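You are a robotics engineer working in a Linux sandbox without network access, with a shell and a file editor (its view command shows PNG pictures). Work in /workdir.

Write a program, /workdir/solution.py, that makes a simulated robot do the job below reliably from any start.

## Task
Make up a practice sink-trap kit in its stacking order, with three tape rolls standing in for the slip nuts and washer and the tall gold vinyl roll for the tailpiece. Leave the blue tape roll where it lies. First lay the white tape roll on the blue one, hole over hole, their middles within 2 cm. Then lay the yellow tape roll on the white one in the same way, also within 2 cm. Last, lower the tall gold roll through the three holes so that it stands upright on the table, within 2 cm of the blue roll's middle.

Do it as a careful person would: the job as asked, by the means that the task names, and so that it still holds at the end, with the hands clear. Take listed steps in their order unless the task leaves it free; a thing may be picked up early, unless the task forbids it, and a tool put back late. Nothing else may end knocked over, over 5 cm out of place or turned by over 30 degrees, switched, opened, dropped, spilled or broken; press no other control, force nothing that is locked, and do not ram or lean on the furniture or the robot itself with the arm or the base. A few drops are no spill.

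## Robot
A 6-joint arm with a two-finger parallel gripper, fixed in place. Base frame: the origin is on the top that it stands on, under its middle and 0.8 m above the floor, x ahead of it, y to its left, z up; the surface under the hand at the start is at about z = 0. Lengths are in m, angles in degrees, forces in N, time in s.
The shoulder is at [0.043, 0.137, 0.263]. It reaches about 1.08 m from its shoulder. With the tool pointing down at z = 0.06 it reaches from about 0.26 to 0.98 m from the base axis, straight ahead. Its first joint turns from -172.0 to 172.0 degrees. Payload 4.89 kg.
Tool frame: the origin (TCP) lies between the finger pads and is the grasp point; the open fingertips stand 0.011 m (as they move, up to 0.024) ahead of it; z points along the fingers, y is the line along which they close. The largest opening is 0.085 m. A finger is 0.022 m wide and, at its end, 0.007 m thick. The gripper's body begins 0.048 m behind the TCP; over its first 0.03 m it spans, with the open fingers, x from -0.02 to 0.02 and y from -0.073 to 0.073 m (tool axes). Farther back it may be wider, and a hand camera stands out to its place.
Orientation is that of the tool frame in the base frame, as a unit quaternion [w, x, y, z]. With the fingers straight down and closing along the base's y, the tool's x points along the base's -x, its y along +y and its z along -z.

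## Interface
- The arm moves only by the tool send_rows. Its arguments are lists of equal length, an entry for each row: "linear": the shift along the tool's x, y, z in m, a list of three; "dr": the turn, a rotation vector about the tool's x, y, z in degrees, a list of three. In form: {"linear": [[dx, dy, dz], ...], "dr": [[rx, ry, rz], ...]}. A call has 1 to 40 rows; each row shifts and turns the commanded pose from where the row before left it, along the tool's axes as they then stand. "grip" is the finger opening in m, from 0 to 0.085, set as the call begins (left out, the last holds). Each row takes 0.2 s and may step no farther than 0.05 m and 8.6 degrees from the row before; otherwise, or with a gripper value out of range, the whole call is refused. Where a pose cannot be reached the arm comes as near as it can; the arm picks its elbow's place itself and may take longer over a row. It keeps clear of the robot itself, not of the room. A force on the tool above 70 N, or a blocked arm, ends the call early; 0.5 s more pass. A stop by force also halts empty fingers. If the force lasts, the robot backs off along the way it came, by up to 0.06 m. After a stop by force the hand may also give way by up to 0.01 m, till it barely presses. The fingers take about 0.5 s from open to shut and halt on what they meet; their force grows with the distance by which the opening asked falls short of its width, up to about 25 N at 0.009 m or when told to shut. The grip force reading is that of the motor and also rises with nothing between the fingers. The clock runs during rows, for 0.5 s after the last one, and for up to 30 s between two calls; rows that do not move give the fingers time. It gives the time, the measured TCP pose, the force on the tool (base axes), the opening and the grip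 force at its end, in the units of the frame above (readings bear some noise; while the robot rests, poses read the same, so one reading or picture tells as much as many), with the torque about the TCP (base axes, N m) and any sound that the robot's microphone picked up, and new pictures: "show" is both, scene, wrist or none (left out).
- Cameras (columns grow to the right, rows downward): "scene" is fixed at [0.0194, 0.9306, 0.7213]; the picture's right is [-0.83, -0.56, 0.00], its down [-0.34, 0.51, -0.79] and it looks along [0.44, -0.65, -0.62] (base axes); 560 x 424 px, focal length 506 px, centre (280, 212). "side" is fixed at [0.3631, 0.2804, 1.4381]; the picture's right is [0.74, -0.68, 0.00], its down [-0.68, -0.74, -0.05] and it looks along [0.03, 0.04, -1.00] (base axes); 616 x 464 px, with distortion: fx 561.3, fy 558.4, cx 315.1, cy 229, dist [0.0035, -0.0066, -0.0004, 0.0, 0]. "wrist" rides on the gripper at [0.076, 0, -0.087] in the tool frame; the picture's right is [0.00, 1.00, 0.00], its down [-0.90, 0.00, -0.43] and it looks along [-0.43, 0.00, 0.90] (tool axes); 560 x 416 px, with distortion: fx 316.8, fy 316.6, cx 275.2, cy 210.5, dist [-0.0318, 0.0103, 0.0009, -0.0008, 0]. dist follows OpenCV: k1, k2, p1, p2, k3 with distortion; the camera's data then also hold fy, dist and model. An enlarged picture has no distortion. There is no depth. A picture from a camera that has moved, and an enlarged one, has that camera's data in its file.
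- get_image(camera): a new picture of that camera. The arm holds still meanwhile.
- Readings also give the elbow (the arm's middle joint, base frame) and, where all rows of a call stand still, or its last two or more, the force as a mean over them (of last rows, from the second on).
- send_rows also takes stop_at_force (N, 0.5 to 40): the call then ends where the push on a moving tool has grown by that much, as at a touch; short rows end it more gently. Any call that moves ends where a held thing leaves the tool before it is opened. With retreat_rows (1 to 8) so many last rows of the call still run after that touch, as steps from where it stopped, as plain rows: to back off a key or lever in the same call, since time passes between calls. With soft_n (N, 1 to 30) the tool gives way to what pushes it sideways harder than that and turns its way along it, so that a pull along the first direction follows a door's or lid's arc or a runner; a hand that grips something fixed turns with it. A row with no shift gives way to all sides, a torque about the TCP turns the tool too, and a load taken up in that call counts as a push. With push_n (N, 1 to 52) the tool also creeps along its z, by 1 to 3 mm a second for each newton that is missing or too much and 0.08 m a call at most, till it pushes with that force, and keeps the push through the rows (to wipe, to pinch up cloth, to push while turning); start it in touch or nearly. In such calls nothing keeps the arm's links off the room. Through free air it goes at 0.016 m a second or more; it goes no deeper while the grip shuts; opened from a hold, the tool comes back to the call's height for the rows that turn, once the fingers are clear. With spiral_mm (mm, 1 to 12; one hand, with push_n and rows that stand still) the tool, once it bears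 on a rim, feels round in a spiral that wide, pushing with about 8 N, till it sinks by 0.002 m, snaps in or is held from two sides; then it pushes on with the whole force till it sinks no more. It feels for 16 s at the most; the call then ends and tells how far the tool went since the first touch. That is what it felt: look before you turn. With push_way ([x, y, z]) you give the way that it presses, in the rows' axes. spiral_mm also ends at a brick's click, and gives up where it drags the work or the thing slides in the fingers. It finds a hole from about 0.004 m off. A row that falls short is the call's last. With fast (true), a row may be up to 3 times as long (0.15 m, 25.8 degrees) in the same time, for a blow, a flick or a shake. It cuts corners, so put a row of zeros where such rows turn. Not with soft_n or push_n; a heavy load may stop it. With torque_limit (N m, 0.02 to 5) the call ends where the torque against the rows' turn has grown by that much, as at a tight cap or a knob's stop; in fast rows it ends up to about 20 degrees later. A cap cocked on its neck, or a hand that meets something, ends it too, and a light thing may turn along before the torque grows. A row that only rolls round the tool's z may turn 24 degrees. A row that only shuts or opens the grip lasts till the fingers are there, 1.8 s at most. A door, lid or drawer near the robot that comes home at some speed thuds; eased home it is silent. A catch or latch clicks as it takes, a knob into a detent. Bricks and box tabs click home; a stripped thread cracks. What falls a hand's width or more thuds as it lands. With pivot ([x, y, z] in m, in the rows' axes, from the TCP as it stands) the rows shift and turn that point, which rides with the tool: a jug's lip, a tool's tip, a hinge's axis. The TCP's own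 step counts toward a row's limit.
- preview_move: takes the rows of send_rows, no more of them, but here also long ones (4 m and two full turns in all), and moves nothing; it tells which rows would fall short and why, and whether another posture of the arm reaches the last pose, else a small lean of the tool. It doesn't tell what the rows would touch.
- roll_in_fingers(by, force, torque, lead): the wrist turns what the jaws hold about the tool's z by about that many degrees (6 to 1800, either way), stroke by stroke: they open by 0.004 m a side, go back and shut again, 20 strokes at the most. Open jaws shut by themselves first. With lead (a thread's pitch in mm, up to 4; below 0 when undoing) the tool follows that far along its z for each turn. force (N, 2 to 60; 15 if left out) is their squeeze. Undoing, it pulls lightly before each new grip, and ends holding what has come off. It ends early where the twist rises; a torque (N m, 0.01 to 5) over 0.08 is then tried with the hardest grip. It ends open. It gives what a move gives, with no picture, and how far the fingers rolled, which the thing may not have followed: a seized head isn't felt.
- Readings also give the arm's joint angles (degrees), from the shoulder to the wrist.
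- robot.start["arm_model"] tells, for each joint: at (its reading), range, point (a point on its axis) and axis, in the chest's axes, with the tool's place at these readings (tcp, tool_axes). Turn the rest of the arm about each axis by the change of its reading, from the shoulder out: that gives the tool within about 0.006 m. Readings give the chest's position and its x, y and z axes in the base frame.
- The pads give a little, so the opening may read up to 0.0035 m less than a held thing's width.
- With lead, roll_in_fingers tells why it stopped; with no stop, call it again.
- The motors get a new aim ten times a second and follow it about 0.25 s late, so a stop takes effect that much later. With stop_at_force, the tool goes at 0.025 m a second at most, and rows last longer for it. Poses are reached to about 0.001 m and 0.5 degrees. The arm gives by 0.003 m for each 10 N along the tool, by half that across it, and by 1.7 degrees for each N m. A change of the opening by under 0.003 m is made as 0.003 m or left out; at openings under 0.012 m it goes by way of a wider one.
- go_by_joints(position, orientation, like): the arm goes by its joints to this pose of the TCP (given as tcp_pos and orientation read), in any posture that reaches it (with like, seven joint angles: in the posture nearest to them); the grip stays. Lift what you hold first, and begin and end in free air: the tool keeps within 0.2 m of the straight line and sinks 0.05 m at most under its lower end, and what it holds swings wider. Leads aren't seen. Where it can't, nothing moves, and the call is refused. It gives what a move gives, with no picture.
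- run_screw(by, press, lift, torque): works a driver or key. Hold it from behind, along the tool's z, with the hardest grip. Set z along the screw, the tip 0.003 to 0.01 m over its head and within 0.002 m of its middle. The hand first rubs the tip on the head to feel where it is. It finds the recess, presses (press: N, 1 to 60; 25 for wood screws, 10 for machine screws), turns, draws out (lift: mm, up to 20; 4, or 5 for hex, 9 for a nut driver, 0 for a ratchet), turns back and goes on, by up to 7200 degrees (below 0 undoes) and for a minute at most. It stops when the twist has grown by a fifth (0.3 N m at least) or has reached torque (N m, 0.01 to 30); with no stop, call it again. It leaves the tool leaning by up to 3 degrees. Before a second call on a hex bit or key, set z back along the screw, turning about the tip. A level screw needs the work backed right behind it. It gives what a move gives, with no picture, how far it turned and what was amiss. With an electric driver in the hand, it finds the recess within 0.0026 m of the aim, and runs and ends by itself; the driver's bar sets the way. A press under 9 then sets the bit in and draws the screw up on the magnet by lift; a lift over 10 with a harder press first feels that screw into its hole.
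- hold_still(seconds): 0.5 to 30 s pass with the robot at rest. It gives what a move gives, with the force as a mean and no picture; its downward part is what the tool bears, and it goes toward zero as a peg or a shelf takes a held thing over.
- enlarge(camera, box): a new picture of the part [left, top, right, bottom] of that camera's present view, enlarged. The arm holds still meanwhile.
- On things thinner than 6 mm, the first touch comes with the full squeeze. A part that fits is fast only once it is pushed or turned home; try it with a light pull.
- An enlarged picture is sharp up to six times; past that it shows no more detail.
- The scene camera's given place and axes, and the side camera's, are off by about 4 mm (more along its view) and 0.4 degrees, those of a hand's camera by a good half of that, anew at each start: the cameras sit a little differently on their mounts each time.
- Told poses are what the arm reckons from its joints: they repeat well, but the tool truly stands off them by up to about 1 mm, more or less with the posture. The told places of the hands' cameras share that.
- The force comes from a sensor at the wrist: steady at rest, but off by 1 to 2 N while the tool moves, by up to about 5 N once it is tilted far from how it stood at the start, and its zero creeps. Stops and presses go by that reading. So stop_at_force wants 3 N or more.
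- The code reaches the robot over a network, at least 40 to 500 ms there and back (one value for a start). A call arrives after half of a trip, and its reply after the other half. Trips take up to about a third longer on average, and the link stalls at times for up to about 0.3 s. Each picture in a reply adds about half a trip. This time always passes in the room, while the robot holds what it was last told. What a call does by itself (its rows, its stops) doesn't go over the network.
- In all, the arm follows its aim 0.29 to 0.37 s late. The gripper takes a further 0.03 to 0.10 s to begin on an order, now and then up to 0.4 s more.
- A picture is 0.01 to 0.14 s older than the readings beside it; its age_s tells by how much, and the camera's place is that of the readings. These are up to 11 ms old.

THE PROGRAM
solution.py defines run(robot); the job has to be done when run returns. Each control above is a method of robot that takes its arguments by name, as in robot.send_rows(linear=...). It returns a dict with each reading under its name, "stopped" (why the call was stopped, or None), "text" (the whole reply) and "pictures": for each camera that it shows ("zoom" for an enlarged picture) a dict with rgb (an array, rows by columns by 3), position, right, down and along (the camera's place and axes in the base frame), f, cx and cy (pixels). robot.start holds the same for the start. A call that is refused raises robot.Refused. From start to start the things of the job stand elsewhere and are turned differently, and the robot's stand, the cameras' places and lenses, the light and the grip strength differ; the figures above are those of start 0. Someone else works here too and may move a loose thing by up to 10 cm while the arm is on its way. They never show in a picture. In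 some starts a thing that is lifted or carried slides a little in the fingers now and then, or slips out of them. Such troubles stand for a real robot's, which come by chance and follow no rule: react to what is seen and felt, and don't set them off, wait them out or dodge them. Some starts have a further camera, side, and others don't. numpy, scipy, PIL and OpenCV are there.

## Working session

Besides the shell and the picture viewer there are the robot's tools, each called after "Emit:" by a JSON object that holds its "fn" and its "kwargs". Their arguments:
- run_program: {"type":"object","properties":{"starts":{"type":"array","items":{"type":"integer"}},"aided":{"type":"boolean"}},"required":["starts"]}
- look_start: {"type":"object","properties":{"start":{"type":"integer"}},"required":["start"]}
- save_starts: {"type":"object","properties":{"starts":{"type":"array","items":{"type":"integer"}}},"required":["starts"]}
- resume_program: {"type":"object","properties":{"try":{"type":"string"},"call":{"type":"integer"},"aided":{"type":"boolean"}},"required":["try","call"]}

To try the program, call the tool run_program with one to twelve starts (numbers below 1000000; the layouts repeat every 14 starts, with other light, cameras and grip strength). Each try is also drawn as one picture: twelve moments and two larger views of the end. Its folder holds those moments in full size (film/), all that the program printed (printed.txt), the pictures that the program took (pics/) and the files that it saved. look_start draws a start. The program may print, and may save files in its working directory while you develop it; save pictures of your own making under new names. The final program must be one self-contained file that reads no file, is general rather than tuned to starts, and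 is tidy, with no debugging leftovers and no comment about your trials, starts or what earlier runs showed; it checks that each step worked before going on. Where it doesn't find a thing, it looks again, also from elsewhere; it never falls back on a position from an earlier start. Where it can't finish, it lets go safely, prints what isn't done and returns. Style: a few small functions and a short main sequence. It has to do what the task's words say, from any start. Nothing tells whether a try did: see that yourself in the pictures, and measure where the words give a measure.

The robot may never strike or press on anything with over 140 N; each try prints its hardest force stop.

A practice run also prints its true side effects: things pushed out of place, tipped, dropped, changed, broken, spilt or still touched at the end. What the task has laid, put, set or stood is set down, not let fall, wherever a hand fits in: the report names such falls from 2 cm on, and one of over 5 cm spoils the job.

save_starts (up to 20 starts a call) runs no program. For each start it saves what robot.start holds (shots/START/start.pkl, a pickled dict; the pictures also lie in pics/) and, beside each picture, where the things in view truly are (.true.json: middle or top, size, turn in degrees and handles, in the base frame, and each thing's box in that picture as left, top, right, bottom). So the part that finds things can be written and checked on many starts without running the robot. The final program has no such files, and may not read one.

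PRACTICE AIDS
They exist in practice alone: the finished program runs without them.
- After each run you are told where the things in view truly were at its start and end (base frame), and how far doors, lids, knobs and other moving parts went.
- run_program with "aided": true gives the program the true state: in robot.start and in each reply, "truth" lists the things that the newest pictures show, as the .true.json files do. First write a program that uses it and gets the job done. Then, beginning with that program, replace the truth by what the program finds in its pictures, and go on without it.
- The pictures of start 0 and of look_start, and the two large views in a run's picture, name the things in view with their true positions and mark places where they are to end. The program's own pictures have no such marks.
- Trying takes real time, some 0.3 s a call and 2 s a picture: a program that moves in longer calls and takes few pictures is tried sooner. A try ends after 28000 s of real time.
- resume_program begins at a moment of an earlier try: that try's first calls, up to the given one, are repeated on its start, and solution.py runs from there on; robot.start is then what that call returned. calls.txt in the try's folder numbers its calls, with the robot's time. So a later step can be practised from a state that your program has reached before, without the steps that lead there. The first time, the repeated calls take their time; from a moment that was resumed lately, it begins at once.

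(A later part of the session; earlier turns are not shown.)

View /workdir/runs/022_start236/film.png

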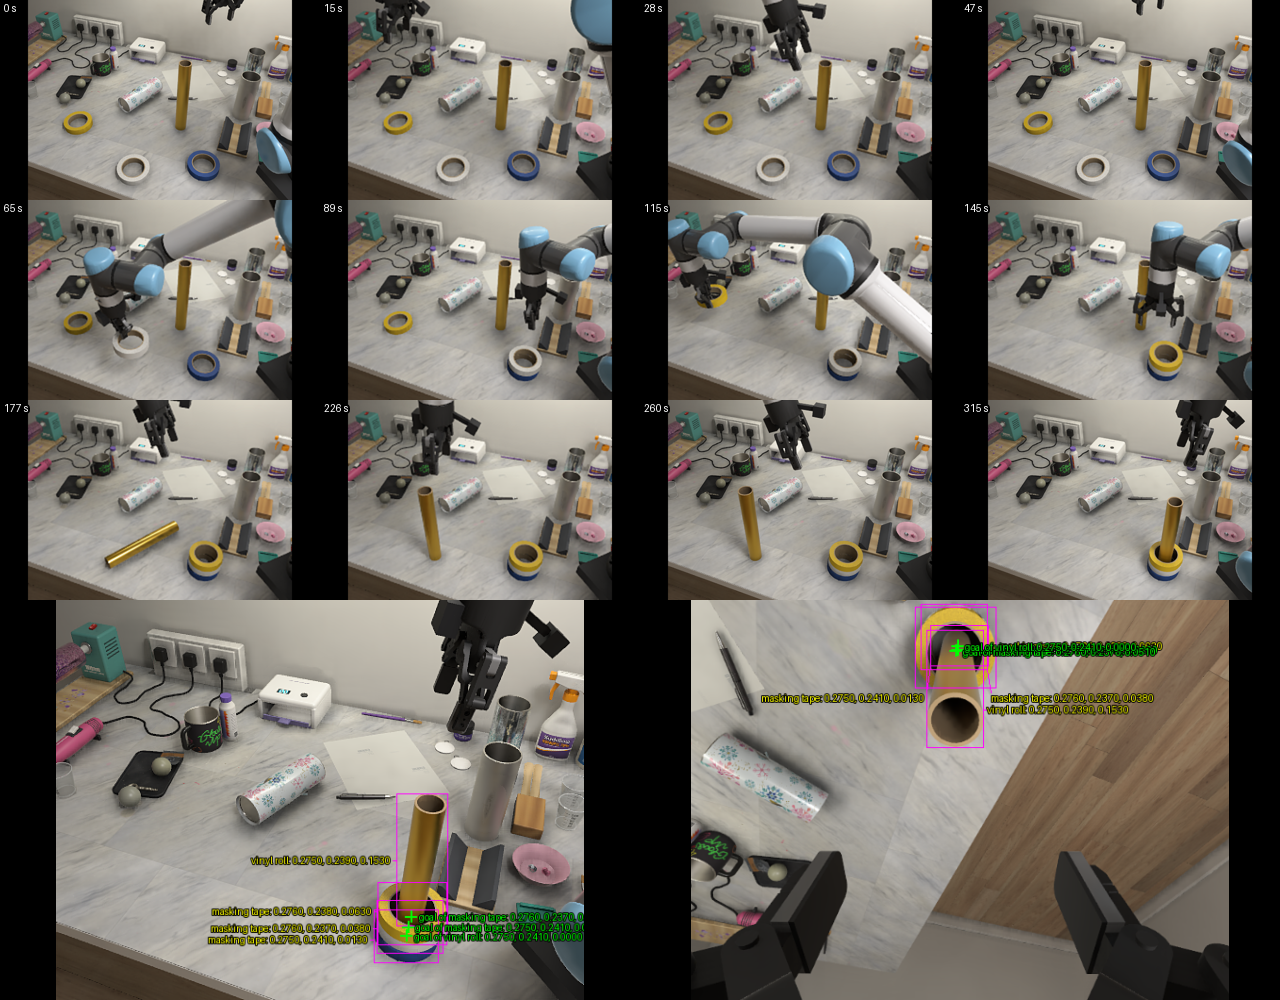

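View /workdir/runs/022_start246/film.png

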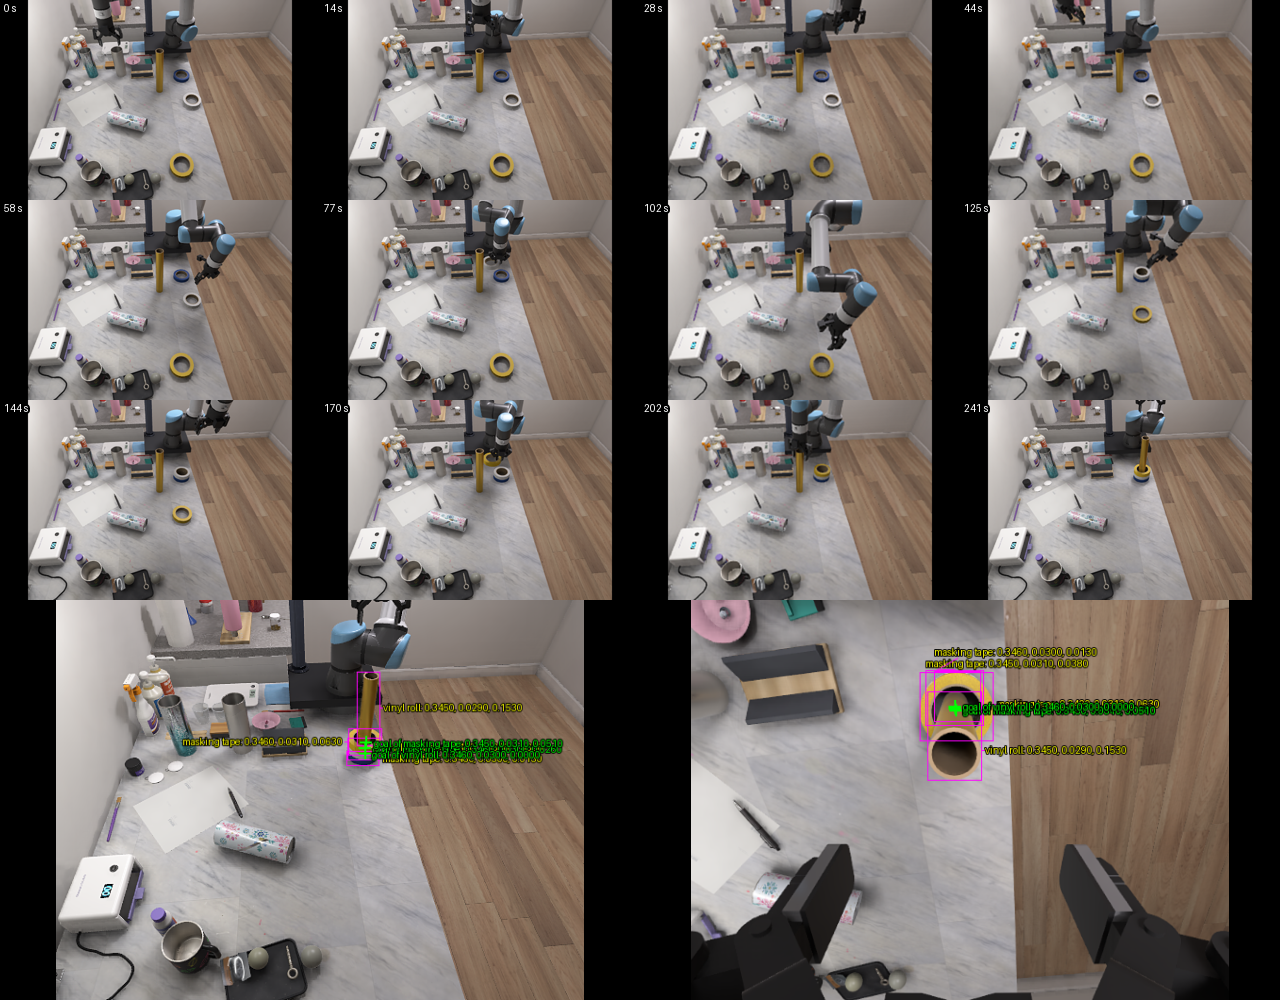

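```bash
cd /workdir; md5sum solution.py runs/022_start246/solution.py runs/021_start228/solution.py; grep -nE "open\(|pickle|truth|imwrite|imread|np\.load|start [0-9]|TODO|debug" solution.py; grep -n "print(" solution.py; wc -l solution.py
```

```text
700a3329821e4e30cc5e9f742d565b6d  solution.py
700a3329821e4e30cc5e9f742d565b6d  runs/022_start246/solution.py
700a3329821e4e30cc5e9f742d565b6d  runs/021_start228/solution.py
867:            print("Done: the kit is made up.")
870:            print("Trouble:", trouble)
873:    print("Not done:", ", ".join(f"the {name} roll is not in place" for name in ORDER[1:] if not table.seated(name)))
873 solution.py
```

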